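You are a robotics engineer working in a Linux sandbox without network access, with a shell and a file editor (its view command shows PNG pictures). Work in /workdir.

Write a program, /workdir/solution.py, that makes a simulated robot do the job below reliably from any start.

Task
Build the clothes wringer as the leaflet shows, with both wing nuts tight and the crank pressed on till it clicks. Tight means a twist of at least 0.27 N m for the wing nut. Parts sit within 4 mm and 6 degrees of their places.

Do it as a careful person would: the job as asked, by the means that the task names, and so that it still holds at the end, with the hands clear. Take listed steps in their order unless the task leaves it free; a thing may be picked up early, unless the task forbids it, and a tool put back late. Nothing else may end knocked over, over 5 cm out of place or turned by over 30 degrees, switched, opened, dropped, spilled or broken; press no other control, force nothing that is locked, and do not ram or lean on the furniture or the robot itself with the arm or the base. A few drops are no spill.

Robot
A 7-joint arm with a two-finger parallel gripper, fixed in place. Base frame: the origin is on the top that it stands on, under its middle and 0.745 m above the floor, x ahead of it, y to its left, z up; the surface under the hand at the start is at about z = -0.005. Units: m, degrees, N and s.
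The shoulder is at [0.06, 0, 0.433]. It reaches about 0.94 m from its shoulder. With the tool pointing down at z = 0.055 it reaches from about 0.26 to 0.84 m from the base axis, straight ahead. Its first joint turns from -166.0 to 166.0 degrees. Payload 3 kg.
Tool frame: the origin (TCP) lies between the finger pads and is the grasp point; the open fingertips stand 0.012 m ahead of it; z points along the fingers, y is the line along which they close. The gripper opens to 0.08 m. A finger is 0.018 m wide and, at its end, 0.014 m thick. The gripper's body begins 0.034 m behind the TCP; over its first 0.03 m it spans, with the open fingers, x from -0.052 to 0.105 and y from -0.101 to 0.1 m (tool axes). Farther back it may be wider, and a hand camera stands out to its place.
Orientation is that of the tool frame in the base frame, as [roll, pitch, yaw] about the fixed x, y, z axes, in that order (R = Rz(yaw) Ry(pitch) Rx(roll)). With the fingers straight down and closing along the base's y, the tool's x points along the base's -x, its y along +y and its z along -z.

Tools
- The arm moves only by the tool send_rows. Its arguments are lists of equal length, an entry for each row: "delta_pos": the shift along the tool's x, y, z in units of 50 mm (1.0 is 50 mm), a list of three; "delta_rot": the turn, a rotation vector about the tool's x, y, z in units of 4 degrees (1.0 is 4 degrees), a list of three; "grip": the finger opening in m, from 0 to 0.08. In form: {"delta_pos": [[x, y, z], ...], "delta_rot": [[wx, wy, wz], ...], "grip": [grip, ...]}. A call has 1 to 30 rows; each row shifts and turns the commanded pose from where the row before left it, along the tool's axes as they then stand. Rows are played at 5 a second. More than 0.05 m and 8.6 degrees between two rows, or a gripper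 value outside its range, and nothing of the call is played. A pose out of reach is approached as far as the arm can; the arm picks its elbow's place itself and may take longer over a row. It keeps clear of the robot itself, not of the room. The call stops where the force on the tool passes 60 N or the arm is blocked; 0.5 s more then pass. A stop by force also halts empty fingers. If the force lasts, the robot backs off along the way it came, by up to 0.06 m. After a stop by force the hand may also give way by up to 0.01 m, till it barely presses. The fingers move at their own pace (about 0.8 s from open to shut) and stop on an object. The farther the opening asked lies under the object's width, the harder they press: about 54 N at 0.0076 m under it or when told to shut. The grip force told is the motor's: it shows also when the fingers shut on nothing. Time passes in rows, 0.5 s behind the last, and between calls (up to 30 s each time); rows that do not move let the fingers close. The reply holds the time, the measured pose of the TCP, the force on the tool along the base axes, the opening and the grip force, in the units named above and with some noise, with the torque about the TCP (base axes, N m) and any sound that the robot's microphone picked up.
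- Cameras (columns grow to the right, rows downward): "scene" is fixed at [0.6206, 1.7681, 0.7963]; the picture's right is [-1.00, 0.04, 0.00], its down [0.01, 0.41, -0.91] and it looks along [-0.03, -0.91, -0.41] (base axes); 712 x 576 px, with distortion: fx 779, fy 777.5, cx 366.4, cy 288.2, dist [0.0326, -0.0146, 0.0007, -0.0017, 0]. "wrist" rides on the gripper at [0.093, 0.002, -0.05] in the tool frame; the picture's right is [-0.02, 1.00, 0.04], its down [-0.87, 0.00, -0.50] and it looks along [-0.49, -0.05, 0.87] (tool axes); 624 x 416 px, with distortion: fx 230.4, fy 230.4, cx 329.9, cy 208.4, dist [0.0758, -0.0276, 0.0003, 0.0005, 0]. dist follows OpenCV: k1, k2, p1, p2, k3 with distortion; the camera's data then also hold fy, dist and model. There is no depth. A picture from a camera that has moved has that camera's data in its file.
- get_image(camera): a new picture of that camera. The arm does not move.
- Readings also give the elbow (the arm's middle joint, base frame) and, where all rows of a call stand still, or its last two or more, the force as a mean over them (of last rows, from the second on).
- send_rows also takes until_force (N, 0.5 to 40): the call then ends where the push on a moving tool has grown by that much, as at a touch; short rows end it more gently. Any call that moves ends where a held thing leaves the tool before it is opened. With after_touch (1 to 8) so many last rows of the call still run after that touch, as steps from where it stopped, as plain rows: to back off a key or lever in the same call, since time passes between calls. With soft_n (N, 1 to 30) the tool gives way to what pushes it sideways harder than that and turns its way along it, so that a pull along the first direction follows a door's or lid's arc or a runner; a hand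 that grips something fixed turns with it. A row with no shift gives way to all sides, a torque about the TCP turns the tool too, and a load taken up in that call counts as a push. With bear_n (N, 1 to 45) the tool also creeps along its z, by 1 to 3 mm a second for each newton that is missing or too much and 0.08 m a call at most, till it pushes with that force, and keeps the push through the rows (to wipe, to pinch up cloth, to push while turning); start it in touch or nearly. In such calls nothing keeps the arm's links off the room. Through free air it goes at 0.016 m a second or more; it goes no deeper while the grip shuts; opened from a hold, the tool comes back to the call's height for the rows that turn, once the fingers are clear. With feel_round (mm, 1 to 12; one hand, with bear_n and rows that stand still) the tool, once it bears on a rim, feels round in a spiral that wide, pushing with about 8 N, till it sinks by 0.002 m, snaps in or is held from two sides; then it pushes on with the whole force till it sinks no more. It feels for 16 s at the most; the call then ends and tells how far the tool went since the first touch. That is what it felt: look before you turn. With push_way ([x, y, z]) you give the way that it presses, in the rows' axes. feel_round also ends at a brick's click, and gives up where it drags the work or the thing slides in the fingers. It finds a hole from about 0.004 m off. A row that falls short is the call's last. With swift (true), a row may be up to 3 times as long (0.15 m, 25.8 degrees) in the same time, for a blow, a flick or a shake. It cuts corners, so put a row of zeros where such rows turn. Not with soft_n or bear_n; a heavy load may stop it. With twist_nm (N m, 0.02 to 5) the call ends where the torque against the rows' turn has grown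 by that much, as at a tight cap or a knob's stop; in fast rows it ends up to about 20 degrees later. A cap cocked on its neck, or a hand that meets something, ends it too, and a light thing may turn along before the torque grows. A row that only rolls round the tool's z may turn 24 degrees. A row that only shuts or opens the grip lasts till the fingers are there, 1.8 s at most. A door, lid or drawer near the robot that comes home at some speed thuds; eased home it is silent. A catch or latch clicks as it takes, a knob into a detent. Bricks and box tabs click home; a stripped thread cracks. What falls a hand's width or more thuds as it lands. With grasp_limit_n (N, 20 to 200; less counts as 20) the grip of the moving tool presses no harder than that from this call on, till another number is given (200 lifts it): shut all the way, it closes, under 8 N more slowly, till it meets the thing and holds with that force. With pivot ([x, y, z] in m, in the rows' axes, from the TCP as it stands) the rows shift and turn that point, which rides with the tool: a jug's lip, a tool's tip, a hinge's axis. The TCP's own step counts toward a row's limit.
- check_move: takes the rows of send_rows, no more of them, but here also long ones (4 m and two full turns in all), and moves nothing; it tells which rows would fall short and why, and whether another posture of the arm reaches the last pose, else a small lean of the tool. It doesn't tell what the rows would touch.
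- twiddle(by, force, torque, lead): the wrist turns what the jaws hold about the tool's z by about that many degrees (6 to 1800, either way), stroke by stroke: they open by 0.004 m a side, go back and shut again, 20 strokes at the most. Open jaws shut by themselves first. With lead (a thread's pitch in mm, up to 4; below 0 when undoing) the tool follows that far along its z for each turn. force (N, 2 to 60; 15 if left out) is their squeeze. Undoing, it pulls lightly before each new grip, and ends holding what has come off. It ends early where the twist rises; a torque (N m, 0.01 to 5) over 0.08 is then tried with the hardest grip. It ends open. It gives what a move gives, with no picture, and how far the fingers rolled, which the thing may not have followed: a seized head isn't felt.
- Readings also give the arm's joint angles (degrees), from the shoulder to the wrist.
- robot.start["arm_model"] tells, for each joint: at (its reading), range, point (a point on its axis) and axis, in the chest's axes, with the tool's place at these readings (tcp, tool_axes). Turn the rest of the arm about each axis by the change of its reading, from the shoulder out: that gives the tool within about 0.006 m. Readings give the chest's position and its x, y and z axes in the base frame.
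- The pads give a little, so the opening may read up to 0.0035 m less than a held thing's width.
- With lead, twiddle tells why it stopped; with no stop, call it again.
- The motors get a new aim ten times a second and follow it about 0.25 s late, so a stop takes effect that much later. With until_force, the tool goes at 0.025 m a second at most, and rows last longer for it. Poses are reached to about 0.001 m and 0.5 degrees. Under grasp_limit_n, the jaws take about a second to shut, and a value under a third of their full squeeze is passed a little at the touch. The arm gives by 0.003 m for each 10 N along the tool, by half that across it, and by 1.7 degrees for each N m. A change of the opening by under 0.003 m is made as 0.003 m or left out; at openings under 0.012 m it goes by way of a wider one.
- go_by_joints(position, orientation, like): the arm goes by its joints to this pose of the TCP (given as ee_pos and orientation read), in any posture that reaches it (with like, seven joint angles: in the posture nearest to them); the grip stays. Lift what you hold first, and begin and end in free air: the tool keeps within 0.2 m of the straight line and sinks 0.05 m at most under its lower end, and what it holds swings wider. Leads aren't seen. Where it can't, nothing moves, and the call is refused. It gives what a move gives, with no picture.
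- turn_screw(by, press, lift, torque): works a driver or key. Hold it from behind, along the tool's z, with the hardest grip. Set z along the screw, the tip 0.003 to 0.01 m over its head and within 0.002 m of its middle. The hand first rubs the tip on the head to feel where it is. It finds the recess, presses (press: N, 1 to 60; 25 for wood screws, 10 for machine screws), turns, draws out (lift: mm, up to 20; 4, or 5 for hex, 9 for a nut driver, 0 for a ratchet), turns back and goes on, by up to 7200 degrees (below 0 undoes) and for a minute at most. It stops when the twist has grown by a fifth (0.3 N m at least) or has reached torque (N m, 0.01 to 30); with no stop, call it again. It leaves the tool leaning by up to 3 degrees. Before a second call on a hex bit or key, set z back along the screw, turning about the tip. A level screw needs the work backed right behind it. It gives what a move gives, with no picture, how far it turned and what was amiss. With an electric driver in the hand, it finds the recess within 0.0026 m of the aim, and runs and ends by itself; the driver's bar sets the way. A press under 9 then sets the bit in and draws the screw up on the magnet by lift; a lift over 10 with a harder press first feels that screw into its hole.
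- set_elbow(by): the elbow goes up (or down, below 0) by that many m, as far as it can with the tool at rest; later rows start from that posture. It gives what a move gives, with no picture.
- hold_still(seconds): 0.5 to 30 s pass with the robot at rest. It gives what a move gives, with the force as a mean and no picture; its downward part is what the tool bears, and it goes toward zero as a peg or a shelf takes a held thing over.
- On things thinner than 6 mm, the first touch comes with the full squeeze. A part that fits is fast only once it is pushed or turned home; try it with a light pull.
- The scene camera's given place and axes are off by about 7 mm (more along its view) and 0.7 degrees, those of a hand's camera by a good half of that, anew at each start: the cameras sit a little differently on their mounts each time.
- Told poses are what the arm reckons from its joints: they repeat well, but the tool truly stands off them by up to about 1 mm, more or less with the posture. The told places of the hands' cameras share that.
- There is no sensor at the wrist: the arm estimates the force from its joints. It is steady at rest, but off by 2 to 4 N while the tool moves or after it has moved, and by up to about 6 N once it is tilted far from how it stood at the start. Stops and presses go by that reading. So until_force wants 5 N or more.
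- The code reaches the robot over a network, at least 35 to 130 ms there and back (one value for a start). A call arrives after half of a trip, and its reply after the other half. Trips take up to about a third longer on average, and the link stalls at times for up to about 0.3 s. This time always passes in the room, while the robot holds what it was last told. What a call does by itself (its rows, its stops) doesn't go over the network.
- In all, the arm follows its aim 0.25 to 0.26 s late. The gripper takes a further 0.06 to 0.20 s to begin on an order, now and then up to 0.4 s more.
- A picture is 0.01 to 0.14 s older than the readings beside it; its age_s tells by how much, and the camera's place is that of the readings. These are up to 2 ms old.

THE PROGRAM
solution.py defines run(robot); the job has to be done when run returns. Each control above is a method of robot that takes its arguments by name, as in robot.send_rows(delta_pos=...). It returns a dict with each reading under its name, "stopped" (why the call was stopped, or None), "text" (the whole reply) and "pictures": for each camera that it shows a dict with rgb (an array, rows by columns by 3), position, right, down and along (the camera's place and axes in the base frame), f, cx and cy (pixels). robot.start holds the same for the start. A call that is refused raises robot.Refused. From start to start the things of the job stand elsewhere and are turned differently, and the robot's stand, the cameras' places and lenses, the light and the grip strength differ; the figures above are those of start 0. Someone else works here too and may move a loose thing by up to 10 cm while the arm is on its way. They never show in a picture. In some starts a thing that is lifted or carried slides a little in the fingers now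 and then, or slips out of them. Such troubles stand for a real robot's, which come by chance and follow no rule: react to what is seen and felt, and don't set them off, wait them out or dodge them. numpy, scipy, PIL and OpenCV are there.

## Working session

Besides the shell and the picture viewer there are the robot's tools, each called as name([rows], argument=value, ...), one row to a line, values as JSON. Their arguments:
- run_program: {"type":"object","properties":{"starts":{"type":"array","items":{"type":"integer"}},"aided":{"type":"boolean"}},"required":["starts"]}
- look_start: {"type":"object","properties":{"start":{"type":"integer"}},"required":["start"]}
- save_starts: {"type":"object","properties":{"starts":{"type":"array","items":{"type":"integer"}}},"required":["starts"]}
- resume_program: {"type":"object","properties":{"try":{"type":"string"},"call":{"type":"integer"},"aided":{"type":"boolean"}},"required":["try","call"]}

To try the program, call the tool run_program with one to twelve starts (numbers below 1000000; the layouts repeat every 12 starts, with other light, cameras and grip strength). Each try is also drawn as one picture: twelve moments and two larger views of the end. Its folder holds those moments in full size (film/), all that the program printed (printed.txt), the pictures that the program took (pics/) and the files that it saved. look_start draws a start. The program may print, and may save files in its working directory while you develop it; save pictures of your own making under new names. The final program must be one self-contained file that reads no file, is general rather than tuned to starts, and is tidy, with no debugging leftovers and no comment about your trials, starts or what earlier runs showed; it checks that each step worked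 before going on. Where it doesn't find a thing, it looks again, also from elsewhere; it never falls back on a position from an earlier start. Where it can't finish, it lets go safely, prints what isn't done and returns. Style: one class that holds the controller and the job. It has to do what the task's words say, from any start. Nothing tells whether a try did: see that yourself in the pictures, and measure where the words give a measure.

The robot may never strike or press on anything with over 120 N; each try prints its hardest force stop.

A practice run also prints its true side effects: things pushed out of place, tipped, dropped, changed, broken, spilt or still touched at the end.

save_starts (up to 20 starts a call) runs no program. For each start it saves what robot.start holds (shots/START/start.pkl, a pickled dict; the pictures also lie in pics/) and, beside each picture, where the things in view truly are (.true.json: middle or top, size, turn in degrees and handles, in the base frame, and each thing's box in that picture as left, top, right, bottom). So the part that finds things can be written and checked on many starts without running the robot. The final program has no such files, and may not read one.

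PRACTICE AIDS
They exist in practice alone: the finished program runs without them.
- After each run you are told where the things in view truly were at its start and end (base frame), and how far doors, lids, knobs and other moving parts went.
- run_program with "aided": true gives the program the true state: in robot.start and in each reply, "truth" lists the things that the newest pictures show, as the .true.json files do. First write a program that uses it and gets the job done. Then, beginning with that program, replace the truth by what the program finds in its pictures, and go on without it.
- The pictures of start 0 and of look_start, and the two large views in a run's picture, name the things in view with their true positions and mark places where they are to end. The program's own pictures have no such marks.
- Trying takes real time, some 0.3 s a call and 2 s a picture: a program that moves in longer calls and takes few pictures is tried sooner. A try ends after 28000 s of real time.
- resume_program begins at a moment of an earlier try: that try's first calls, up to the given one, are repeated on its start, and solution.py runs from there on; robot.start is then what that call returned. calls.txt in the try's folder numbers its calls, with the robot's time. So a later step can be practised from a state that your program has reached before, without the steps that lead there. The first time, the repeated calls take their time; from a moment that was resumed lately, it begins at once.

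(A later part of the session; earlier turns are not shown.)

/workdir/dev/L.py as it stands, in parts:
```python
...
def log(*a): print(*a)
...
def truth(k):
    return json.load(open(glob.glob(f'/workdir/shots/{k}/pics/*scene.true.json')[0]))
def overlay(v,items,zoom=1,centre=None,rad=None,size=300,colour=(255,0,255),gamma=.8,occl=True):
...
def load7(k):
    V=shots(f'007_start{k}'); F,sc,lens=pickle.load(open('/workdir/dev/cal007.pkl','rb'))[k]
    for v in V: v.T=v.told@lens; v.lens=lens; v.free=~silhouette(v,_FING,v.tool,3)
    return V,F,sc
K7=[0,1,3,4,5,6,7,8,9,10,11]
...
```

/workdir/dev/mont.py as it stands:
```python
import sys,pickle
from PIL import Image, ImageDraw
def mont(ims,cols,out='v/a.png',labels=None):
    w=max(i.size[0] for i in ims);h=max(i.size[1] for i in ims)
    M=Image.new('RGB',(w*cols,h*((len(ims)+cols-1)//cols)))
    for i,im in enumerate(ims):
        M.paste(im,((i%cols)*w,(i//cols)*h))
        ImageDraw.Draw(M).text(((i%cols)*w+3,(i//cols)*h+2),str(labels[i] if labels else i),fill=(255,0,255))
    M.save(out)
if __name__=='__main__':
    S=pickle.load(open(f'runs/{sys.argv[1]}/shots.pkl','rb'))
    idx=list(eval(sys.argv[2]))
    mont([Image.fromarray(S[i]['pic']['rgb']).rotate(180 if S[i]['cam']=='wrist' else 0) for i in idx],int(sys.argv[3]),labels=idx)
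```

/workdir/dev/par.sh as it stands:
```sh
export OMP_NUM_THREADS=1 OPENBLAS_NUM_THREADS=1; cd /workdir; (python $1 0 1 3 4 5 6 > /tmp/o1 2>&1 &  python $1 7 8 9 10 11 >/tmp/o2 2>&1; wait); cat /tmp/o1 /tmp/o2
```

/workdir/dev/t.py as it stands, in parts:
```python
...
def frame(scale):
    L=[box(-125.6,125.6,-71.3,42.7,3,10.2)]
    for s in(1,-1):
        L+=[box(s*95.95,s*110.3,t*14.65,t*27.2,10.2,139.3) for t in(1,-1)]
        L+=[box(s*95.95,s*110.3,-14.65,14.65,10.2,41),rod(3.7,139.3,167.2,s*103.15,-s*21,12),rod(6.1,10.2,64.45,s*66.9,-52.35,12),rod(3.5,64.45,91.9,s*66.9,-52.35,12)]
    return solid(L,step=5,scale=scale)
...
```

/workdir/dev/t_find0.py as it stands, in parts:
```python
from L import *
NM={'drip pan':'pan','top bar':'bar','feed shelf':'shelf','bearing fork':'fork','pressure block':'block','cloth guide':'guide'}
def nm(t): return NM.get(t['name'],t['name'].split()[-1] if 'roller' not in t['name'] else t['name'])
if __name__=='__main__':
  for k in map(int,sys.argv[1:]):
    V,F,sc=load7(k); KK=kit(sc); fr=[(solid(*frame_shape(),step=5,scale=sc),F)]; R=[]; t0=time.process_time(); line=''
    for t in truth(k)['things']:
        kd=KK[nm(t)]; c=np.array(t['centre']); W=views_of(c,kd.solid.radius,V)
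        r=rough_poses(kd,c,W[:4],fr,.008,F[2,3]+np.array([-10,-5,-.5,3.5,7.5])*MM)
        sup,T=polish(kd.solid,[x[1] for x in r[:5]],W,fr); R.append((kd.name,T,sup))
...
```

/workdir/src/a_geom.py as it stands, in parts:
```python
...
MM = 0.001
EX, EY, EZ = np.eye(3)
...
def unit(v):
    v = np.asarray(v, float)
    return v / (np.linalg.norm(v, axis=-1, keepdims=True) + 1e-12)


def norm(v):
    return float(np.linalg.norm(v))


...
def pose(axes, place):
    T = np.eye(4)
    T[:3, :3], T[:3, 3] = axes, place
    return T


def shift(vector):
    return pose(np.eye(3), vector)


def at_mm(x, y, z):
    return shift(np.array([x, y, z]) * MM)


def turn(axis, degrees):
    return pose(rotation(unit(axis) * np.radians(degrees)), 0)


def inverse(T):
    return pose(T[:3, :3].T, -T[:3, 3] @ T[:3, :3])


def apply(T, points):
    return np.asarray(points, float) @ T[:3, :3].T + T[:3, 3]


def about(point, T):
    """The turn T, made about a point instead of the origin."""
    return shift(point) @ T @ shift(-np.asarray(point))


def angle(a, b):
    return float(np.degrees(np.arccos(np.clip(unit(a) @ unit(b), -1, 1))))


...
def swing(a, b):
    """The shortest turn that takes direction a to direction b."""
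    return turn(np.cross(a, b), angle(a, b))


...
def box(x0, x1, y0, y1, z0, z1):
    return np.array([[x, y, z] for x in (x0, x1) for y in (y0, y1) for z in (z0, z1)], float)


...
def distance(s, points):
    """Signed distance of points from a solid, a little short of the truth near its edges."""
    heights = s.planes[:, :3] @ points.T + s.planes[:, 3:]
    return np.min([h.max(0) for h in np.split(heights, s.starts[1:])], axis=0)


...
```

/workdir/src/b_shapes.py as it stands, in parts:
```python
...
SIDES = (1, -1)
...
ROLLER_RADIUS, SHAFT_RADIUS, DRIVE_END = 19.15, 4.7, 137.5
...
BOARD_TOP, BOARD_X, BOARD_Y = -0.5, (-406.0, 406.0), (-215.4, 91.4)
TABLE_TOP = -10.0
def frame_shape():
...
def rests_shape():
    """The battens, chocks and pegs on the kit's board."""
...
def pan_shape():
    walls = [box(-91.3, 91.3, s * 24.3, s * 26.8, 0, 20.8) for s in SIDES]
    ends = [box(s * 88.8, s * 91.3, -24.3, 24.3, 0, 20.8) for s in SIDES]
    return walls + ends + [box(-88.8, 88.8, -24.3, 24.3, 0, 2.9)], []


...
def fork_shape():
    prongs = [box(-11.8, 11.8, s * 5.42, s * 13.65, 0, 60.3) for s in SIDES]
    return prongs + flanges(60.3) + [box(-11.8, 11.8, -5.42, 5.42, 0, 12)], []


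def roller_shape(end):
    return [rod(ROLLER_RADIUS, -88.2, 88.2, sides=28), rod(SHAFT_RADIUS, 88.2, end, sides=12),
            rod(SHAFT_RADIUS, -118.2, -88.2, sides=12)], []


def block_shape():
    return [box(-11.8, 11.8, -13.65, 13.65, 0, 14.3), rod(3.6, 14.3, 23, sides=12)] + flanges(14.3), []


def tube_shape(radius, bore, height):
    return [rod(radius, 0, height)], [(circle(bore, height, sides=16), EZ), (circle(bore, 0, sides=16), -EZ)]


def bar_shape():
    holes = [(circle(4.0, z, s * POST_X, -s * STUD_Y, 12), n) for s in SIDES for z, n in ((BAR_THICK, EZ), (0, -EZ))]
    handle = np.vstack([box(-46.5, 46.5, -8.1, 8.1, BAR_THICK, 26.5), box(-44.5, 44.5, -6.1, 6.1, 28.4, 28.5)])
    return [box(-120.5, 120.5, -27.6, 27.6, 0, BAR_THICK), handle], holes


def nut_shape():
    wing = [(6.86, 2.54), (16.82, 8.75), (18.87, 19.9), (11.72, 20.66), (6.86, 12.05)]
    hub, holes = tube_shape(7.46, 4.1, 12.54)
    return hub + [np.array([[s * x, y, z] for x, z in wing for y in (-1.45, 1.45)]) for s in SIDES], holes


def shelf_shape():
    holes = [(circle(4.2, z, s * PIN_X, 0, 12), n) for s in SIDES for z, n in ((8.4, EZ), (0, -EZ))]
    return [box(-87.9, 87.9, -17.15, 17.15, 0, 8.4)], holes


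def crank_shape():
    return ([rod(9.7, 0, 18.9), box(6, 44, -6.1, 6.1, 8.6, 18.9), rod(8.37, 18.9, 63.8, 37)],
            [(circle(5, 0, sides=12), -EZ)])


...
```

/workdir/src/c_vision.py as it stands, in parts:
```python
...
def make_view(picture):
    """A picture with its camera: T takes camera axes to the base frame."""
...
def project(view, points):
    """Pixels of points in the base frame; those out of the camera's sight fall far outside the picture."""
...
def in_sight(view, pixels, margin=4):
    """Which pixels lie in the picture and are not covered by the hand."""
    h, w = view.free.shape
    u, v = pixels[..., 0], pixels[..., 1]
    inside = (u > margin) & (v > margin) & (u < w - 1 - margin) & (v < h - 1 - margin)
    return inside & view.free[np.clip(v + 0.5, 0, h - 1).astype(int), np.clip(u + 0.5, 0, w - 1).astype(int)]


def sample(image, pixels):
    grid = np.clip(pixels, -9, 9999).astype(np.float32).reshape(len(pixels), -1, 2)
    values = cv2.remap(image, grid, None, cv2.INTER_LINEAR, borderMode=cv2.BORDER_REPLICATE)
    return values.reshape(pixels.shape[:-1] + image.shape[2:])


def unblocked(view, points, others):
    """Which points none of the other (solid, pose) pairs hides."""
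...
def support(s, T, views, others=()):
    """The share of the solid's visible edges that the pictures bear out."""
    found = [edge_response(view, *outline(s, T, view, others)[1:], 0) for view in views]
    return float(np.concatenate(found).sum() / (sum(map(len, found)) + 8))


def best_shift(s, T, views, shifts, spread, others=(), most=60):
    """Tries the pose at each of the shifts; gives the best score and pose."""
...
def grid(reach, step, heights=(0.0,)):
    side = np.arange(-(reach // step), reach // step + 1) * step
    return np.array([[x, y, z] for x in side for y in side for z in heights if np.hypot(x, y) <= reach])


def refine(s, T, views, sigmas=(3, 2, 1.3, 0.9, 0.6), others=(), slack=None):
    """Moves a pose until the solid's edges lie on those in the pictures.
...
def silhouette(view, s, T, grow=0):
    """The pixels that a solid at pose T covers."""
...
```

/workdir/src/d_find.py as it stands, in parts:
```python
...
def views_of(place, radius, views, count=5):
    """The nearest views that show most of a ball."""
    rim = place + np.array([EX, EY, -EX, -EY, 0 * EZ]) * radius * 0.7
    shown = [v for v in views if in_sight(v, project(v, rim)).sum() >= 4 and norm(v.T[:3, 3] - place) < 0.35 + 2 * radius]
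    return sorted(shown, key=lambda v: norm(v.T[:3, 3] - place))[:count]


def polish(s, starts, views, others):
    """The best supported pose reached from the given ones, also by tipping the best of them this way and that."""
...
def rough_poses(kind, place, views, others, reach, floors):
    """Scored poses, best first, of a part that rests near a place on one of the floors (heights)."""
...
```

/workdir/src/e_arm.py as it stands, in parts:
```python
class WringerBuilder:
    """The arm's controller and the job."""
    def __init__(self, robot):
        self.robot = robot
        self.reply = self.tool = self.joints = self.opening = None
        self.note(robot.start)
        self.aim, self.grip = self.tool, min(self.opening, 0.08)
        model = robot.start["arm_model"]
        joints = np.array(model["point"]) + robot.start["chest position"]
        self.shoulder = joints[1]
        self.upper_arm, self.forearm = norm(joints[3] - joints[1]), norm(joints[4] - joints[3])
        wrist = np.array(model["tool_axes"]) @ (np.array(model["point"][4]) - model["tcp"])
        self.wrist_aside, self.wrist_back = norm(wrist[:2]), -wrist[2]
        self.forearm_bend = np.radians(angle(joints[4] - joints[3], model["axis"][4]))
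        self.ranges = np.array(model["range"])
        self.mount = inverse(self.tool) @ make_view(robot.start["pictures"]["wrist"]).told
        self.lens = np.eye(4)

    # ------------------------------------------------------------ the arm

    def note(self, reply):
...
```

View /workdir/v/a.png

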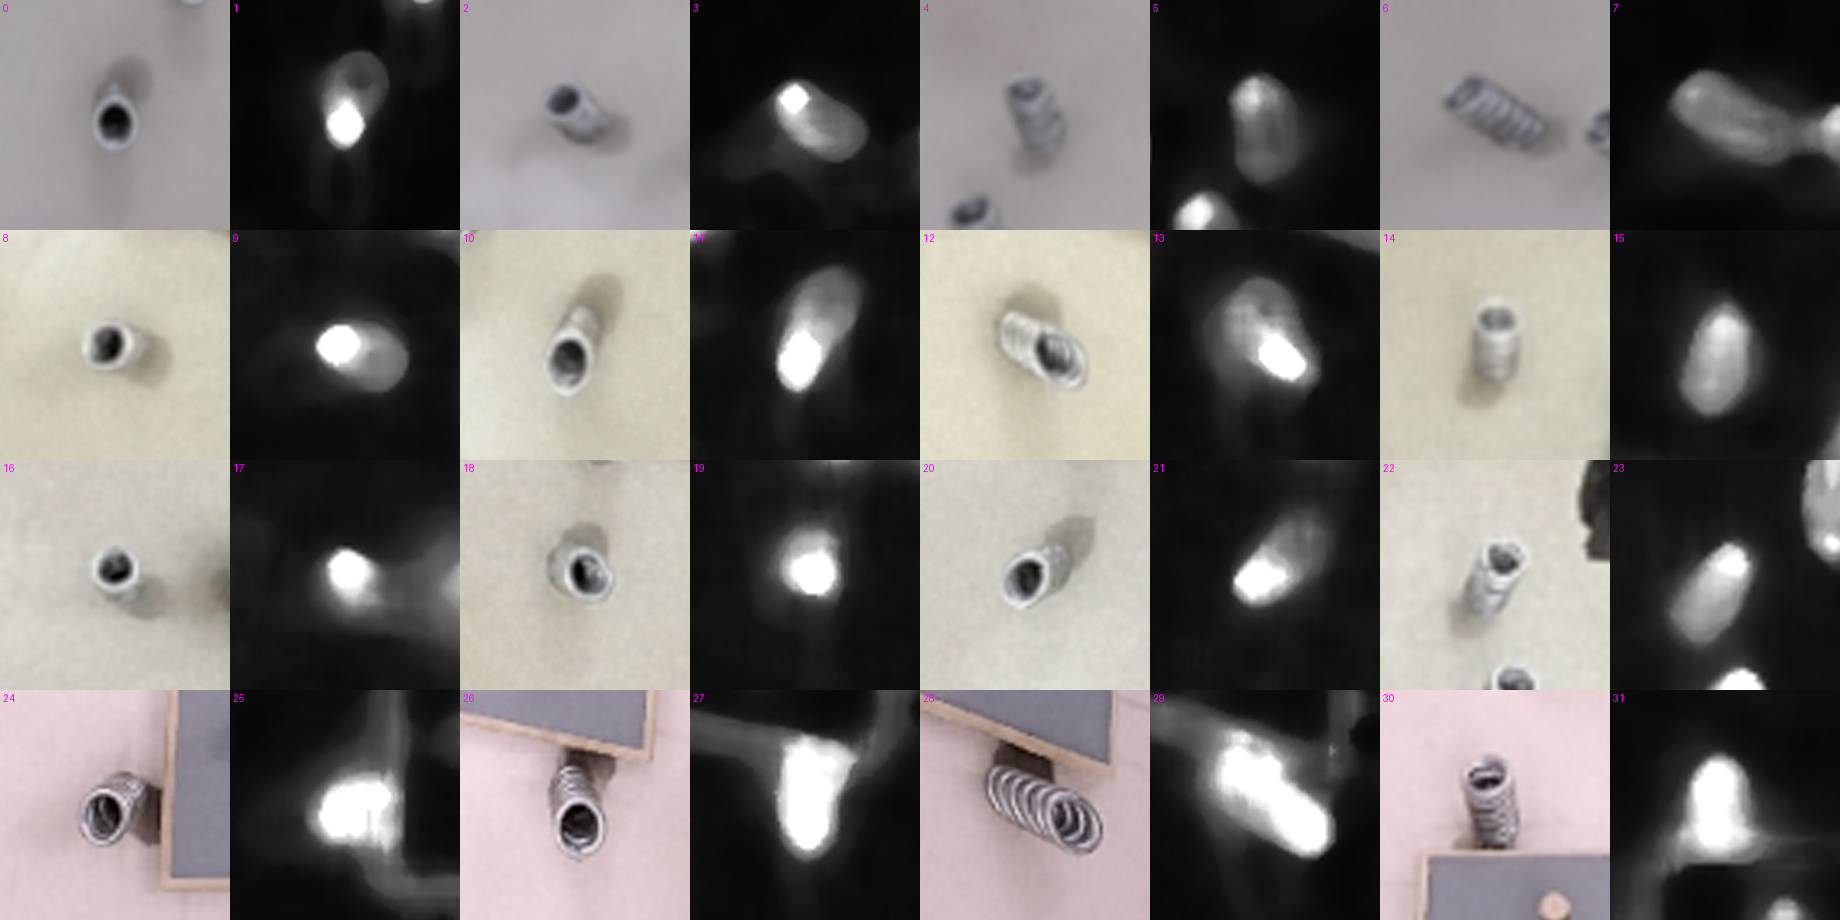

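```bash
cd /workdir; cat > src/b_tkinds.py <<'EOF'


def kit(scale):
    """The kinds of part. rests: which way is down, in the part's axes, and the turn after which it looks the same."""
    upright, on_side, still = (-EZ, 180), (EX, 180), (-EZ, 1)
    table = {
        "pan": (1, "blue", pan_shape(), [upright]),
        "top roller": (1, "red", roller_shape(118.2), [on_side]),
        "bar": (1, "brown", bar_shape(), [upright]),
        "drive roller": (1, "pale", roller_shape(DRIVE_END), [(EX, 360)]),
        "shelf": (1, "pale", shelf_shape(), [upright]),
        "fork": (2, "red", fork_shape(), [upright, (EX, 360), (EY, 360), (EZ, 180)]),
        "guide": (2, "yellow", tube_shape(10.43, 3.9, 22.8), [still, on_side]),
        "nut": (2, "yellow", nut_shape(), [(unit([0, 1, 0.3]), 360), upright]),
        "crank": (1, "black and brown", crank_shape(), [(-EZ, 360), (EY, 360), (-EY, 360)]),
        "block": (2, "black", block_shape(), [upright, (EX, 360), (EY, 360)]),
        "washer": (2, "steel", tube_shape(10.6, 3.9, 3.0), [still]),
        "spring": (2, "steel", tube_shape(7.1, 4.9, 20.7), [still, on_side])}
    kinds = {}
    for name, (count, colour, shape, rests) in table.items():
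        large = np.ptp(np.vstack(shape[0]), axis=0).max() > 100
        kinds[name] = Record(name=name, count=count, colour=colour, rests=rests, large=large,
                             solid=solid(*shape, step=4 if large else 2, scale=scale))
    return kinds
EOF
cat >> src/c_vision.py <<'EOF'


def above(value, low, high):
    return np.clip((value - low) / (high - low), 0, 1)


def colour_map(view, colour):
    """How much each pixel looks like the colour (0 to 1), judged against the grey of the kit's board."""
    if colour not in view.maps:
        r, g, b = np.moveaxis(np.log(cv2.GaussianBlur(view.rgb.astype(np.float32), (0, 0), 0.8) + 8) - view.grey, 2, 0)
        red, yellow = r - g, g - b
        plain = above(np.abs(red) + np.abs(yellow), 0.4, 0.25)
        black, brown = above(g, -0.45, -0.85) * plain, above(red, 0.1, 0.18) * above(red + yellow, 0.24, 0.36)
        slope = cv2.magnitude(*(cv2.Sobel(view.tone[..., 0], -1, dx, 1 - dx) for dx in (1, 0)))
        busy = above(cv2.medianBlur(cv2.convertScaleAbs(slope, alpha=2.5), 11).astype(np.float32), 30, 130)
        found = {"blue": above(red + yellow, -0.15, -0.35), "red": above(red, 0.28, 0.42),
                 "brown": brown * above(red, 0.6, 0.45), "pale": above(g, 0.1, 0.3) * view.board,
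                 "yellow": above(yellow - red, 0.15, 0.4), "black": black, "black and brown": np.maximum(black, brown),
                 "steel": busy * plain * above(g, -1.2, -0.6)}[colour]
        view.maps[colour] = (found * 255).astype(np.uint8)
    return view.maps[colour]
EOF
cat > src/f_see.py <<'EOF'

    # ------------------------------------------------------------ finding things

    def spot(self, x, y, z):
        """A pose in the frame's axes, from mm at the kit's nominal size."""
        return self.frame @ shift(np.array([x, y, z]) * self.scale * MM)

    def set_scene(self):
        """Builds the solids of the kit and of all that stands still."""
        self.kinds = kit(self.scale)
        self.stand = (solid(*frame_shape(), step=4, scale=self.scale), self.frame)
        self.rests = (solid(*rests_shape(), step=4, scale=self.scale), self.frame)
        self.board = (solid([box(*BOARD_X, *BOARD_Y, -40, BOARD_TOP)], step=50, scale=self.scale), self.frame)
        self.table = (solid([box(-900, 900, -900, 900, -90, TABLE_TOP)], step=900, scale=self.scale), self.frame)
        self.floors = self.frame[2, 3] + np.array([TABLE_TOP, BOARD_TOP, 7.4]) * self.scale * MM

    def balance(self, view):
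        """Notes where the view shows the board, and the board's colour in it."""
        x, y = np.meshgrid(np.linspace(*BOARD_X, 80), np.linspace(*BOARD_Y, 30))
        pixels = project(view, apply(self.frame, np.stack([x, y, 0 * x], -1) * self.scale * MM))
        rim = np.vstack([pixels[0], pixels[:, -1], pixels[-1, ::-1], pixels[::-1, 0]])
        view.board = cv2.fillPoly(np.zeros(view.free.shape, np.uint8), [np.clip(rim, -1e6, 1e6).astype(np.int32)], 1)
        shown = pixels[in_sight(view, pixels)]
        if len(shown) > 60:
            self.grey = np.log(np.median(sample(view.rgb, shown), axis=0) + 8).astype(np.float32)
        view.grey = self.grey

    def scenery(self, but=None):
        """All that can hide something: (solid, pose) pairs."""
        return [self.stand] + [(p.kind.solid, p.T) for p in self.parts if p is not but and p.T is not None]

    def likely_places(self, kind, views, others, count):
        """The places where the pictures agree most on something of the kind's colour that isn't known yet."""
        x, y = np.meshgrid(np.arange(-640, 620, 3.0), np.arange(-290, 260, 3.0))
        best = np.zeros(x.shape)
        masks = [np.any([silhouette(view, s, T, 2) for s, T in others], axis=0) for view in views]
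        for z in (8, 24) if kind.large else (0, 9, 17):
            points = apply(self.frame, np.stack([x, y, 0 * x + z], -1) * MM)
            votes, weights = np.zeros(x.shape), np.full(x.shape, 0.15)
            for view, known in zip(views, masks):
                pixels = project(view, points)
                weight = in_sight(view, pixels) * np.minimum(0.22 / np.linalg.norm(points - view.T[:3, 3], axis=2), 1) ** 3
                unknown = 1 - sample(known.astype(np.uint8), pixels)
                votes += weight * unknown * sample(colour_map(view, kind.colour), pixels) / 255
                weights += weight * (0.3 + 0.7 * unknown)
            best = np.maximum(best, cv2.GaussianBlur((votes / weights) ** 2, (0, 0), kind.solid.radius / MM / 9))
        peaks = np.argwhere((best == ndimage.maximum_filter(best, 5)) & (best > max(0.02, 0.15 * best.max())))
        return [points[i, j] for i, j in sorted(peaks, key=lambda p: -best[p[0], p[1]])[:count]]

    def merit(self, kind, T, views, others):
        """How well the edges and the colour in the pictures bear out a part of this kind at pose T."""
        s, inside, around = kind.solid, [], []
        for view in views:
            if unblocked(view, apply(T, s.middle)[None], others)[0]:
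                mask, colour = silhouette(view, s, T), colour_map(view, kind.colour)
                inside.append(colour[mask & view.free])
                around.append(colour[silhouette(view, s, T, 7) & ~silhouette(view, s, T, 3) & view.free])
        fill, spill = (sum(c.sum(dtype=float) for c in cs) / 255 / (sum(map(len, cs)) + 1) for cs in (inside, around))
        self.terms = (round(support(s, T, views, others), 2), round(float(fill), 2), round(float(spill), 2))  # DEV
        return support(s, T, views, others) + 0.25 * (fill - spill)

    def settle(self, kind, T, views, others):
        """Lays a part that is seen nearly flat on the table, the board or a batten exactly so, if that fits as well."""
        s = kind.solid
        downs = [down for down, _ in kind.rests]
        if kind.rests[0][1] == 1:
            downs = [-EZ, EZ] + [unit(-T[2, :3] * [1, 1, 0])] * (len(downs) > 1)
        down = T[:3, :3] @ max(downs, key=lambda d: -T[2, :3] @ d)
        flat, best = about(apply(T, s.middle), swing(down, -EZ)) @ T, (support(s, T, views, others) - 0.05, T)
        for floor, (under, _) in zip(self.floors, (self.table, self.board, self.rests)):
            laid = shift(EZ * (floor - apply(flat, s.corners)[:, 2].min())) @ flat
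            if abs(laid[2, 3] - flat[2, 3]) < 7 * MM and angle(down, -EZ) < 25:
                laid = refine(s, laid, views, (2, 1.3, 0.9, 0.6), others, (np.eye(3), (9, 9, 0.1, 0.02, 0.02, 20)))
                local = apply(inverse(self.frame) @ laid, s.points)
                clear = min(distance(thing[0], local).min() for thing in (self.board, self.rests)) > -1.5 * MM
                if clear and distance(under, local).min() < 1.5 * MM:
                    best = max(best, (support(s, laid, views, others), laid), key=lambda found: found[0])
        return best[1]

    def fit_at(self, kind, place, views, others, reach=None):
        """The merit and pose of the best fit of a loose part near a place."""
        views = views_of(place, kind.solid.radius, views)
        if not views:
            return 0.0, None
        floors = np.linspace(self.floors[0], self.floors[2], 5)
        rough = rough_poses(kind, place, views[:4], others, reach or max(0.009, 0.45 * kind.solid.radius), floors)
        T = polish(kind.solid, [T for _, T in rough[:6]], views, others + [self.board])[1]
        T = T if kind.large else self.settle(kind, T, views, others + [self.board])
        middle = apply(T, kind.solid.middle)
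        if any(distance(s, apply(inverse(P), middle)[None])[0] < 0 for s, P in others + [self.rests]):
            return 0.0, None
        return self.merit(kind, T, views, others), T

    def search(self, part, views):
        """Finds a part in the pictures, anywhere on the table, among what isn't known yet."""
        kind, others = part.kind, self.scenery(part)
        found = []
        for place in self.likely_places(kind, views, others, 3 if kind.large else 8 if kind.colour == "steel" else 4):
            found.append(self.fit_at(kind, place, views, others) + (self.terms,))
        return sorted(found, key=lambda f: -f[0])
EOF
python - <<'EOF'
p='/workdir/src/e_arm.py'; s=open(p).read()
s=s.replace("        self.lens = np.eye(4)\n","        self.lens = np.eye(4)\n        self.grey = np.log(np.full(3, 128, np.float32))\n        self.parts = []\n")
open(p,'w').write(s)
p='/workdir/dev/L.py'; s=open(p).read()
s+='''
NM={'drip pan':'pan','top bar':'bar','feed shelf':'shelf','bearing fork':'fork','pressure block':'block','cloth guide':'guide'}
def nm(t): return NM.get(t['name'],t['name'].split()[-1] if 'roller' not in t['name'] else t['name'])
def builder7(k):
    V,F,sc=load7(k); b=WringerBuilder(Record(start=pickle.load(open(f'/workdir/runs/007_start{k}/info.pkl','rb'))['start'])); b.frame,b.scale,b.lens=F,sc,V[0].lens; b.set_scene()
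    for v in V: b.balance(v)
    return b,V
'''
open(p,'w').write(s)
EOF
cat > dev/t_find.py <<'EOF'
from L import *
for k in map(int,sys.argv[1:]):
    b,V=builder7(k); t0=time.process_time(); R=[]
    for kd in b.kinds.values():
        for i in range(kd.count):
            p=Record(kind=kd,T=None); b.parts.append(p); f=b.search(p,V); f=[x for x in f if x[1] is not None]
            tr=[np.array(t['centre']) for t in truth(k)['things'] if nm(t)==kd.name]
            err=[min([norm(apply(x[1],kd.solid.middle)-c)/MM for c in tr]) if tr else (0 if j<2-i else 99) for j,x in enumerate(f)]
            if f: p.T=f[0][1]
            R.append((kd.name,[(x[0],x[2],e) for x,e in zip(f,err)]))
    print(k,round(time.process_time()-t0),[(n,r[:1]) for n,r in R if not r or r[0][2]>2.5]); pickle.dump((R,[(p.kind.name,p.T) for p in b.parts]),open(f'dev/fit1_{k}.pkl','wb'))
EOF
cat > dev/t_stat.py <<'EOF'
from L import *
R=[(k,)+x for k in K7 for x in pickle.load(open(f'dev/fit1_{k}.pkl','rb'))[0]]
for n in kit(1):
    g=sorted((round(x[0],2),x[1],k) for k,m,r in R if m==n for x in r if x[2]<8); f=sorted((round(x[0],2),x[1],k) for k,m,r in R if m==n for x in r if x[2]>=8)
    print(n,'true',g[:2],'med',g[len(g)//2][0],'false',f[-2:])
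EOF
sh dev/par.sh dev/t_find.py | sed 's/np.float64//g'; python dev/t_stat.py | sed 's/np.float64//g'
```

```text
0 38 [('bar', [((0.2221856696449295), (0.31, 0.02, 0.37), 326.38506772817)]), ('crank', [((0.33673785184513616), (0.27, 0.98, 0.73), 226.35133810819374)]), ('washer', [((0.8731619209330062), (0.79, 0.9, 0.59), 720.9527683831126)]), ('spring', [((0.5777537395030427), (0.53, 0.66, 0.46), 778.5642201416862)]), ('spring', [((0.5726253505123475), (0.41, 0.78, 0.14), 799.2097518000486)])]
1 38 [('bar', [(0.5302859997502185, (0.53, 0.0, 0.0), 281.89224428635885)]), ('fork', [((0.7967350588016344), (0.65, 0.91, 0.33), 310.7901833398494)]), ('crank', [((0.4338513938941113), (0.38, 0.65, 0.42), 482.06911232201793)]), ('spring', [((0.5740959002379891), (0.6, 0.37, 0.48), 343.3837877019725)])]
3 39 [('bar', [((0.7775251103159566), (0.72, 0.97, 0.74), 1141.8135174707108)]), ('crank', [((0.31006626945684335), (0.25, 0.96, 0.72), 262.42186147835395)]), ('block', [(0.6329787234042554, (0.63, 0.0, 0.0), 512.4711404271479)]), ('spring', [((0.6421576398231083), (0.44, 0.9, 0.1), 2.896872040971224)])]
4 37 [('bar', [((0.34774369167711416), (0.33, 1.0, 0.93), 1057.3043073064623)]), ('crank', [((0.2838720770319795), (0.23, 0.95, 0.72), 202.94455663228004)])]
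5 43 [('bar', [((0.42511713426623043), (0.31, 0.95, 0.49), 820.0490856565974)]), ('crank', [((0.3446232557050154), (0.27, 0.91, 0.59), 475.77532658877834)])]
6 36 [('crank', [((0.5196063094587037), (0.5, 1.0, 0.93), 148.3858814805678)])]
7 38 [('bar', [((0.44188127140511), (0.35, 0.95, 0.57), 315.9644731296132)]), ('crank', [((0.47443165823963024), (0.39, 0.94, 0.62), 607.1562211420325)]), ('washer', [((0.7542188336664664), (0.71, 0.68, 0.5), 698.1450914064183)])]
8 37 [('bar', [((0.5600663594087337), (0.45, 0.97, 0.52), 882.1433453651305)]), ('crank', [((0.43650557722308303), (0.4, 0.68, 0.55), 545.1170624443326)])]
9 38 [('bar', [((0.4394482392709867), (0.49, 0.02, 0.2), 485.27384189807066)]), ('crank', [((0.3485922818433818), (0.28, 0.98, 0.7), 453.7400161102052)])]
10 37 [('bar', [((0.28220952319614134), (0.23, 0.92, 0.73), 322.4091686021155)]), ('crank', [((0.40351405185318723), (0.3, 0.94, 0.53), 505.39860424602966)]), ('block', [((0.4066494508326391), (0.29, 0.61, 0.15), 158.34058075131935)]), ('washer', [((0.8056977549230988), (0.73, 0.79, 0.47), 749.1347939404972)])]
11 43 [('bar', [((0.3882303532349596), (0.27, 0.96, 0.49), 877.2986021342762)]), ('crank', [((0.4114385511088878), (0.42, 0.6, 0.61), 227.66321378341357)]), ('block', [((0.4550474870222401), (0.34, 0.66, 0.2), 565.5984136346317)]), ('washer', [((0.7033471933471933), (0.6, 0.96, 0.52), 702.9432681938927)])]
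pan true [((0.85), (0.62, 0.93, 0.0), 4), ((0.87), (0.62, 0.98, 0.0), 6)] med 0.91 false []
top roller true [((0.87), (0.65, 0.86, 0.0), 5), ((0.88), (0.67, 0.87, 0.0), 4)] med 0.93 false [((0.5), (0.48, 0.65, 0.59), 5), ((0.54), (0.52, 0.48, 0.4), 3)]
bar true [((0.91), (0.72, 0.77, 0.01), 6)] med 0.91 false [((0.56), (0.45, 0.97, 0.52), 8), ((0.78), (0.72, 0.97, 0.74), 3)]
drive roller true [((0.77), (0.63, 0.65, 0.08), 9), ((0.82), (0.67, 0.66, 0.06), 8)] med 0.84 false [((0.57), (0.44, 0.59, 0.06), 7), ((0.61), (0.46, 0.66, 0.06), 10)]
shelf true [((0.84), (0.68, 0.69, 0.04), 5), ((0.87), (0.73, 0.66, 0.08), 9)] med 0.92 false [((0.52), (0.49, 0.43, 0.32), 1), ((0.56), (0.54, 0.1, 0.03), 0)]
fork true [((0.74), (0.56, 0.71, 0.0), 1), ((0.74), (0.56, 0.71, 0.0), 1)] med 0.83 false [((0.61), (0.62, 0.45, 0.49), 5), ((0.8), (0.65, 0.91, 0.33), 1)]
guide true [((0.79), (0.6, 0.73, 0.0), 1), ((0.79), (0.6, 0.73, 0.0), 1)] med 0.96 false [((0.45), (0.34, 0.61, 0.19), 8), ((0.45), (0.34, 0.61, 0.19), 8)]
nut true [((0.43), (0.42, 0.14, 0.12), 0), ((0.47), (0.4, 0.27, 0.0), 5)] med 0.71 false [((0.46), (0.36, 0.4, 0.0), 7), ((0.46), (0.36, 0.4, 0.0), 7)]Traceback (most recent call last):
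  File "/workdir/dev/t_stat.py", line 5, in <module>
    print(n,'true',g[:2],'med',g[len(g)//2][0],'false',f[-2:])
                               ~^^^^^^^^^^^
IndexError: list index out of range
```

```bash
cd /workdir; python - <<'EOF'
p='src/f_see.py'; s=open(p).read()
s=s.replace('''np.arange(-640, 620, 3.0), np.arange(-290, 260, 3.0))
        best = np.zeros(x.shape)
''','''np.arange(-600, 620, 3.0), np.arange(-258, 260, 3.0))
        best = np.zeros(x.shape)
''')
s=s.replace('''            best = np.maximum(best, cv2.GaussianBlur((votes / weights) ** 2, (0, 0), kind.solid.radius / MM / 9))
''','''            open_table = ((y < 112) | (x > 170)) & (np.linalg.norm(points[..., :2], axis=2) > 0.21)
            near, wide = (ndimage.gaussian_filter((votes / weights) ** 2 * open_table, kind.solid.radius / MM / k,
                                                  mode="constant") for k in (9, 4))
            best = np.maximum(best, near - 0.8 * wide)
''').replace('max(0.02, 0.15 * best.max())','max(0.01, 0.15 * best.max())')
s=s.replace('''        if not views:
            return 0.0, None''','''        if len(views) < 2:
            return 0.0, None''')
open(p,'w').write(s)
p='src/c_vision.py'; s=open(p).read()
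s=s.replace("(sum(map(len, found)) + 8))","(sum(map(len, found)) + 0.05 * len(s.points)))")
open(p,'w').write(s)
p='src/d_find.py'; s=open(p).read()
s=s.replace("rim = place + np.array([EX, EY, -EX, -EY, 0 * EZ]) * radius * 0.7","rim = place + np.array([EX, EY, -EX, -EY, 0 * EZ]) * min(radius * 0.7, 0.025)")
open(p,'w').write(s)
p='dev/t_find.py'; s=open(p).read()
s=s.replace("(x[0],x[2],e)","(round(float(x[0]),2),x[2],round(e,1))")
open(p,'w').write(s)
EOF
sh dev/par.sh dev/t_find.py | sed 's/np.float64//g'; python dev/t_stat.py | sed 's/np.float64//g'
```

```text
0 34 [('washer', [(0.88, (0.8, 0.9, 0.58), 720.2)]), ('spring', [(0.57, (0.44, 0.7, 0.16), 805.0)])]
1 37 [('bar', [(0.59, (0.45, 0.6, 0.05), 19.4)]), ('block', [(0.62, (0.62, 0.0, 0.0), 483.2)])]
3 39 [('crank', [(0.37, (0.3, 0.99, 0.71), 526.1)])]
4 37 [('spring', [(0.65, (0.52, 0.71, 0.18), 780.4)])]
5 42 []
6 41 [('crank', [(0.32, (0.34, 0.45, 0.54), 720.8)])]
7 36 []
8 39 [('washer', [(0.46, (0.33, 0.82, 0.29), 97.5)]), ('washer', [(0.38, (0.24, 0.8, 0.23), 45.1)]), ('spring', [(0.45, (0.41, 0.5, 0.34), 729.5)]), ('spring', [(0.38, (0.39, 0.13, 0.18), 738.0)])]
9 36 []
10 40 [('pan', [(0.93, (0.68, 0.97, 0.0), 2.9)]), ('block', [(0.43, (0.43, 0.0, 0.0), 633.8)])]
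11 46 [('crank', [(0.31, (0.24, 0.99, 0.71), 489.7)]), ('block', [(0.45, (0.31, 0.74, 0.21), 542.0)])]
pan true [(0.85, (0.61, 0.93, 0.0), 4), (0.86, (0.62, 0.98, 0.0), 6)] med 0.9 false []
top roller true [(0.86, (0.63, 0.92, 0.01), 7), (0.86, (0.64, 0.89, 0.0), 4)] med 0.88 false [(0.43, (0.34, 0.43, 0.06), 6), (0.43, (0.34, 0.93, 0.56), 7)]
bar true [(0.69, (0.52, 0.69, 0.01), 11), (0.71, (0.55, 0.78, 0.13), 3)] med 0.79 false [(0.54, (0.43, 0.92, 0.49), 8), (0.59, (0.45, 0.6, 0.05), 1)]
drive roller true [(0.71, (0.57, 0.65, 0.08), 9), (0.76, (0.6, 0.67, 0.04), 4)] med 0.81 false [(0.56, (0.41, 0.66, 0.06), 10), (0.57, (0.42, 0.69, 0.09), 6)]
shelf true [(0.84, (0.68, 0.66, 0.05), 5), (0.88, (0.7, 0.79, 0.06), 1)] med 0.92 false [(0.42, (0.41, 0.26, 0.21), 5), (0.44, (0.48, 0.08, 0.24), 6)]
fork true [(0.73, (0.55, 0.71, 0.0), 1), (0.73, (0.55, 0.71, 0.0), 1)] med 0.82 false [(0.45, (0.42, 0.45, 0.32), 3), (0.45, (0.42, 0.45, 0.32), 3)]
guide true [(0.8, (0.61, 0.78, 0.0), 1), (0.8, (0.61, 0.78, 0.0), 1)] med 0.94 false [(0.44, (0.32, 0.52, 0.03), 6), (0.44, (0.32, 0.52, 0.03), 6)]
nut true [(0.51, (0.39, 0.49, 0.0), 7), (0.51, (0.39, 0.49, 0.0), 7)] med 0.7 false [(0.3, (0.26, 0.27, 0.1), 11), (0.3, (0.26, 0.27, 0.1), 11)]
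crank true [(0.66, (0.52, 0.78, 0.19), 1), (0.69, (0.53, 0.83, 0.2), 9)] med 0.72 false [(0.39, (0.39, 0.62, 0.64), 4), (0.41, (0.36, 0.96, 0.79), 7)]
block true [(0.49, (0.36, 0.81, 0.27), 1), (0.49, (0.36, 0.81, 0.27), 1)] med 0.65 false [(0.47, (0.34, 0.79, 0.27), 7), (0.62, (0.62, 0.0, 0.0), 1)]
washer true [(0.31, (0.31, 0.0, 0.0), 5), (0.57, (0.49, 0.72, 0.4), 4)] med 0.71 false [(0.64, (0.51, 0.91, 0.41), 6), (0.88, (0.8, 0.9, 0.58), 0)]
spring true [(0.5, (0.34, 0.73, 0.1), 1), (0.5, (0.34, 0.73, 0.1), 1)] med 0.59 false [(0.65, (0.52, 0.71, 0.18), 4), (0.65, (0.52, 0.71, 0.18), 4)]
```

```bash
cd /workdir; python - <<'EOF'
p='src/f_see.py'; s=open(p).read()
s=s.replace("votes += weight * unknown * sample(colour_map(view, kind.colour), pixels) / 255","votes += weight * unknown * sample(colour_map(view, kind.colour.split()[0]), pixels) / 255")
s=s.replace("        masks = [np.any([silhouette(view, s, T, 2) for s, T in others], axis=0) for view in views]\n","")
s=s.replace("for view, known in zip(views, masks):","for view in views:").replace("sample(known.astype(np.uint8), pixels)","sample(covered(view, others).astype(np.uint8), pixels)")
a=s.index('        for view in views:\n            if unblocked'); b=s.index('    def settle')
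s=s[:a]+'''        for view in views:
            colour = colour_map(view, kind.colour) * ~covered(view, others)
            inside.append(colour[silhouette(view, s, T) & view.free])
            around.append(colour[silhouette(view, s, T, 7) & ~silhouette(view, s, T, 3) & view.free])
        fill, spill = (sum(c.sum(dtype=float) for c in cs) / 255 / (sum(map(len, cs)) + 1) for cs in (inside, around))
        self.terms = (round(support(s, T, views, others), 2), round(float(fill), 2), round(float(spill), 2))  # DEV
        return support(s, T, views, others) * min(1, 0.3 + 2.5 * fill) + 0.25 * (fill - spill)

'''+s[b:]
s=s.replace('3 if kind.large else 8 if kind.colour == "steel" else 4','3 if kind.large else 4 if kind.colour in ("red", "yellow") else 8')
open(p,'w').write(s)
p='src/c_vision.py'; s=open(p).read()
s=s.replace('def above(','''def covered(view, things):
    """The pixels that any of the (solid, pose) pairs covers."""
    key = b"".join(T.tobytes() for _, T in things)
    if view.maps.get("things") != key:
        view.maps.update(things=key, covered=np.any([silhouette(view, s, T, 2) for s, T in things], axis=0))
    return view.maps["covered"]


def above(''')
open(p,'w').write(s)
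EOF
sh dev/par.sh dev/t_find.py | sed 's/np.float64//g'; python dev/t_stat.py | sed 's/np.float64//g' | tail -5
cat > /tmp/t.py <<'EOF'
import sys; sys.path.insert(0,'/workdir/dev')
from L import *
b,V=builder7(8); P=pickle.load(open('dev/fit1_8.pkl','rb'))[1]
mont([overlay(v,[(b.kinds[n].solid,T) for n,T in P if T is not None],.9) for v in V[8:14]],3)
EOF
python /tmp/t.py
```

```text
0 48 [('washer', [(0.88, (0.8, 0.9, 0.58), 720.2)])]
1 51 [('bar', [(0.59, (0.45, 0.6, 0.05), 19.4)])]
3 51 []
4 49 [('spring', [(0.64, (0.52, 0.65, 0.15), 780.4)])]
5 50 [('crank', [(0.39, (0.33, 0.32, 0.08), 45.2)])]
6 47 []
7 47 []
8 51 [('washer', [(0.46, (0.33, 0.82, 0.29), 97.5)]), ('washer', [(0.38, (0.24, 0.8, 0.23), 45.1)]), ('spring', [(0.47, (0.41, 0.46, 0.24), 729.5)]), ('spring', [(0.36, (0.29, 0.64, 0.33), 119.4)])]
9 48 []
10 50 [('pan', [(0.93, (0.68, 0.97, 0.0), 2.9)]), ('washer', [(0.75, (0.7, 0.77, 0.56), 716.3)])]
11 54 []
nut true [(0.51, (0.39, 0.49, 0.0), 7), (0.51, (0.39, 0.49, 0.0), 7)] med 0.69 false [(0.29, (0.26, 0.27, 0.1), 11), (0.29, (0.26, 0.27, 0.1), 11)]
crank true [(0.62, (0.49, 0.77, 0.25), 1), (0.67, (0.51, 0.74, 0.07), 3)] med 0.72 false [(0.39, (0.33, 0.32, 0.08), 5), (0.43, (0.36, 0.3, 0.02), 10)]
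block true [(0.49, (0.36, 0.81, 0.27), 1), (0.49, (0.36, 0.81, 0.27), 1)] med 0.64 false [(0.45, (0.34, 0.61, 0.17), 1), (0.45, (0.34, 0.61, 0.17), 1)]
washer true [(0.22, (0.31, 0.16, 0.15), 5), (0.57, (0.49, 0.72, 0.4), 4)] med 0.71 false [(0.75, (0.7, 0.77, 0.56), 10), (0.88, (0.8, 0.9, 0.58), 0)]
spring true [(0.5, (0.34, 0.73, 0.1), 1), (0.5, (0.34, 0.73, 0.1), 1)] med 0.59 false [(0.64, (0.52, 0.65, 0.15), 4), (0.64, (0.52, 0.65, 0.15), 4)]
```

View /workdir/v/a.png

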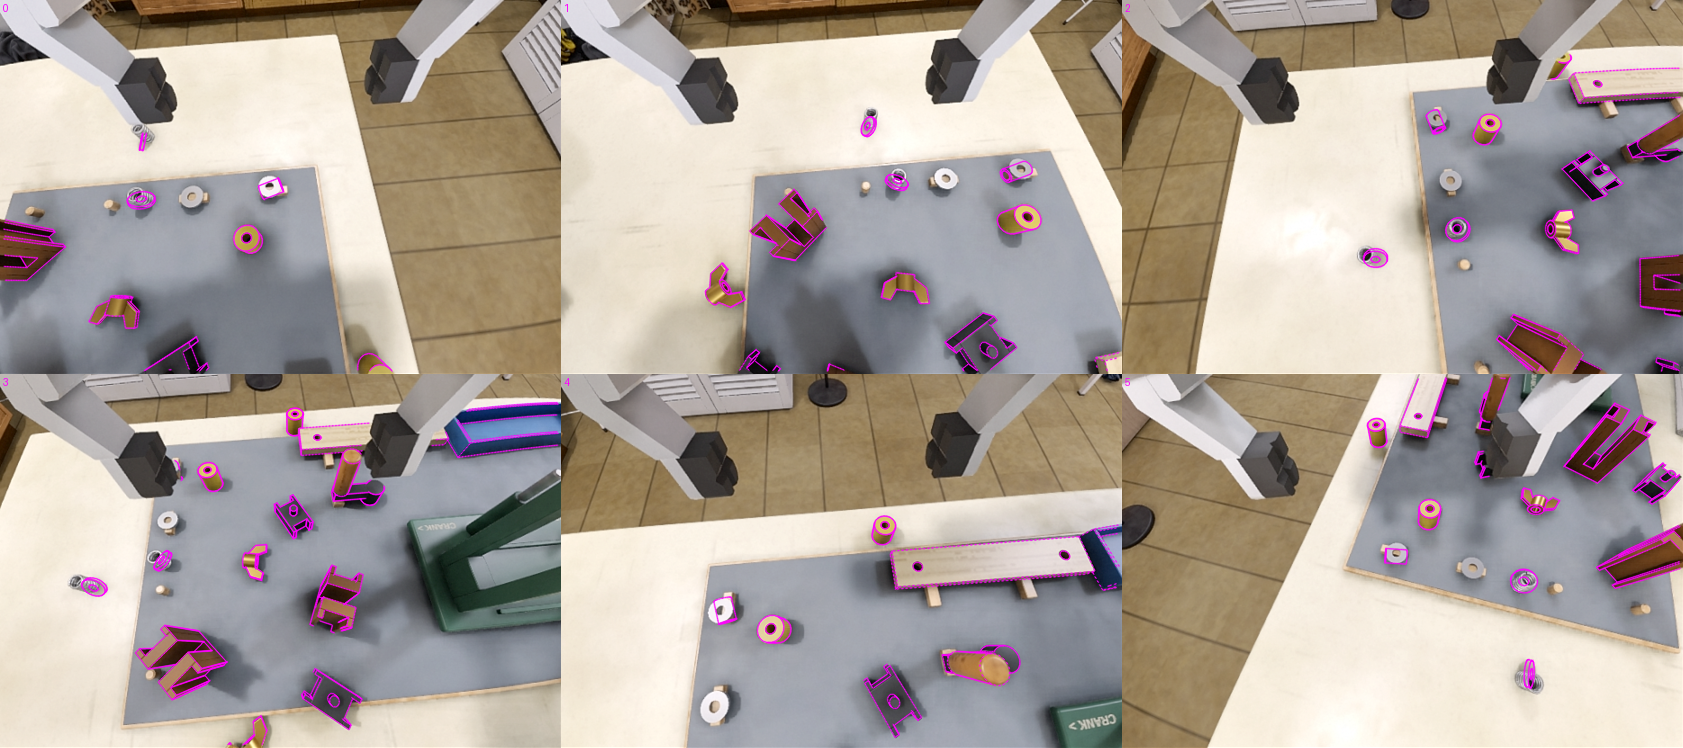

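```bash
cd /workdir; python - <<'EOF'
p='src/b_tkinds.py'; s=open(p).read()
s=s.replace("[(unit([0, 1, 0.3]), 360), upright]","[upright] + [(unit([0.33 * s, 1, 0]), 360) for s in SIDES]")
s=s.replace("    return kinds",'''    thin = kinds["washer"].solid
    thin.left = thin.right = np.sign(thin.points - thin.middle) * EZ
    return kinds''')
s=s.replace("rests=rests, large=large,","rests=rests, large=large, tube=rests[0] is still,")
open(p,'w').write(s)
p='src/f_see.py'; s=open(p).read()
a=s.index('    def likely_places'); b=s.index('    def merit')
s=s[:a]+'''    def likely_places(self, kind, views, others, count):
        """The places where the pictures agree most on something of the kind's colour that isn't known yet."""
        x, y = np.meshgrid(np.arange(-600, 620, 4.0), np.arange(-258, 260, 4.0))
        best = np.zeros(x.shape)
        for z in (8, 24) if kind.large else (0, 9, 17):
            points = apply(self.frame, np.stack([x, y, 0 * x + z], -1) * MM)
            votes, weights = np.zeros(x.shape), np.full(x.shape, 0.15)
            for view in views:
                pixels = project(view, points)
                weight = in_sight(view, pixels) * np.minimum(0.22 / np.linalg.norm(points - view.T[:3, 3], axis=2), 1) ** 3
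                unknown = 1 - sample(covered(view, others).astype(np.uint8), pixels)
                votes += weight * unknown * sample(colour_map(view, kind.colour.split()[0]), pixels) / 255
                weights += weight * (0.3 + 0.7 * unknown)
            open_table = ((y < 112) | (x > 170)) & (np.linalg.norm(points[..., :2], axis=2) > 0.21)
            near, wide = (ndimage.gaussian_filter((votes / weights) ** 2 * open_table, kind.solid.radius / MM / k,
                                                  mode="constant") for k in (12, 5))
            best = np.maximum(best, near - 0.8 * wide)
        peaks = np.argwhere((best == ndimage.maximum_filter(best, 5)) & (best > max(0.01, 0.15 * best.max())))
        return [points[i, j] for i, j in sorted(peaks, key=lambda p: -best[p[0], p[1]])[:count]]

'''+s[b:]
a=s.index('        downs = [down'); b=s.index('        flat, best')
s=s[:a]+'        down = nearest_rest(kind, T)\n'+s[b:]
a=s.index('    def fit_at')
s=s[:a]+'''    def fit_at(self, kind, place, views, others):
        """The merit and pose of the best fit of a loose part near a place."""
        s, views = kind.solid, views_of(place, kind.solid.radius, views)
        if len(views) < 2:
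            return 0.0, None
        reach = max(0.009, s.radius * (0.8 if kind.name == "crank" else 0.45))
        rough = rough_poses(kind, place, views[:4], others, reach, np.linspace(self.floors[0], self.floors[2], 5))
        T = polish(s, [T for _, T in rough[:6]], views, others + [self.board])[1]
        T = T if kind.large else self.settle(kind, T, views, others + [self.board])
        middle = apply(T, s.middle)
        inside = any(distance(other, apply(inverse(P), middle)[None])[0] < 0 for other, P in others + [self.rests])
        if inside or angle(nearest_rest(kind, T), -EZ) > 40:
            return 0.0, None
        return self.merit(kind, T, views, others), T

    def search(self, kind, views):
        """Finds the missing parts of a kind in the pictures, anywhere on the table."""
        others, count = self.scenery(), 3 if kind.large else 5 if kind.colour in ("red", "yellow") else 9
        found = [self.fit_at(kind, place, views, others) for place in self.likely_places(kind, views, others, count)]
        found = sorted((f for f in found if f[0] > 0), key=lambda f: -f[0])
        self.found = list(found)  # DEV
        for part in self.parts:
            if part.kind is kind and part.T is None and found and found[0][0] > (0.58 if kind.large else 0.45):
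                part.T = found[0][1]
                middle = apply(part.T, kind.solid.middle)
                found = [f for f in found if norm(apply(f[1], kind.solid.middle) - middle) > 13 * MM]
'''
open(p,'w').write(s)
open('src/d_find.py','a').write('''

def nearest_rest(kind, T):
    """The direction that would point down if the part lay in the rest that is nearest to its pose."""
    downs = [down for down, _ in kind.rests]
    if kind.tube or "roller" in kind.name:
        downs = [unit(-T[2, :3] * (np.abs(down) if down[2] else 1 - EZ)) for down in downs]
    return T[:3, :3] @ max(downs + [down * [-1, -1, 1] for down in downs], key=lambda down: -T[2, :3] @ down)
''')
EOF
cat > dev/t_find.py <<'EOF'
from L import *
for k in map(int,sys.argv[1:]):
    b,V=builder7(k); t0=time.process_time(); R=[]
    b.parts=[Record(kind=kd,T=None) for kd in b.kinds.values() for i in range(kd.count)]
    for kd in b.kinds.values():
        b.search(kd,V); f=b.found
        tr=[np.array(t['centre']) for t in truth(k)['things'] if nm(t)==kd.name]
        err=[min([norm(apply(x[1],kd.solid.middle)-c)/MM for c in tr]) if tr else (0 if j<2 else 99) for j,x in enumerate(f)]
        R.append((kd.name,[(round(float(x[0]),2),0,round(e,1)) for x,e in zip(f,err)]))
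    print(k,round(time.process_time()-t0),[p.kind.name for p in b.parts if p.T is None],[(n,r[:3]) for n,r in R if max(x[2] for x in r[:b.kinds[n].count])>2.5]); pickle.dump((R,[(p.kind.name,p.T) for p in b.parts]),open(f'dev/fit1_{k}.pkl','wb'))
EOF
sh dev/par.sh dev/t_find.py | sed 's/np.float64//g'; python dev/t_stat.py | sed 's/np.float64//g' | tail -5
cat > /tmp/t.py <<'EOF'
import sys; sys.path.insert(0,'/workdir/dev')
from L import *
ims=[]
for k in (0,6,7,11):
    b,V=builder7(k); v=make_view(b.robot.start['pictures']['scene'])
    F=refine(b.stand[0],best_shift(b.stand[0],b.frame,[v],grid(.05,.003),2,most=200)[1],[v],(3,2,1.3,.9),slack=(np.eye(3),(50,50,.1,.3,.3,.3))); v.T=b.frame@inverse(F)@v.T
    ped=(solid([box(-130,130,-130,130,-5,100)],step=8),np.eye(4)); lf=(solid([box(-215,215,0,1,0,320)],step=10),b.frame@at_mm(-80,150,-10)@turn(EX,-33))
    ims.append(overlay(v,[ped,lf],centre=apply(b.frame,[.08,.25,.1]),rad=.48,size=600,occl=False).rotate(180))
    if k in(6,11): ims.append(overlay(V[5],[ped,lf],.96,occl=False))
mont(ims,3)
EOF
python /tmp/t.py
```

```text
0 36 [] []
1 39 [] [('bar', [(0.59, 0, 19.4), (0.5, 0, 977.7), (0.11, 0, 620.5)])]
3 41 [] []
4 39 [] []
5 42 [] []
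6 41 [] []
7 38 [] []
8 42 ['washer'] [('washer', [(0.74, 0, 1.2), (0.4, 0, 45.3)])]
9 39 [] []
10 42 [] []
11 43 ['bar'] [('bar', [(0.48, 0, 1033.3), (0.38, 0, 1049.4), (0.35, 0, 31.6)])]
nut true [(0.54, 0, 7), (0.57, 0, 5)] med 0.7 false [(0.38, 0, 11), (0.38, 0, 11)]
crank true [(0.62, 0, 1), (0.67, 0, 3)] med 0.72 false [(0.37, 0, 8), (0.4, 0, 8)]
block true [(0.49, 0, 1), (0.54, 0, 3)] med 0.66 false [(0.43, 0, 10), (0.47, 0, 4)]
washer true [(0.65, 0, 4), (0.69, 0, 6)] med 0.78 false [(0.46, 0, 3), (0.47, 0, 10)]
spring true [(0.51, 0, 1), (0.53, 0, 11)] med 0.6 false [(0.52, 0, 3), (0.58, 0, 4)]
```

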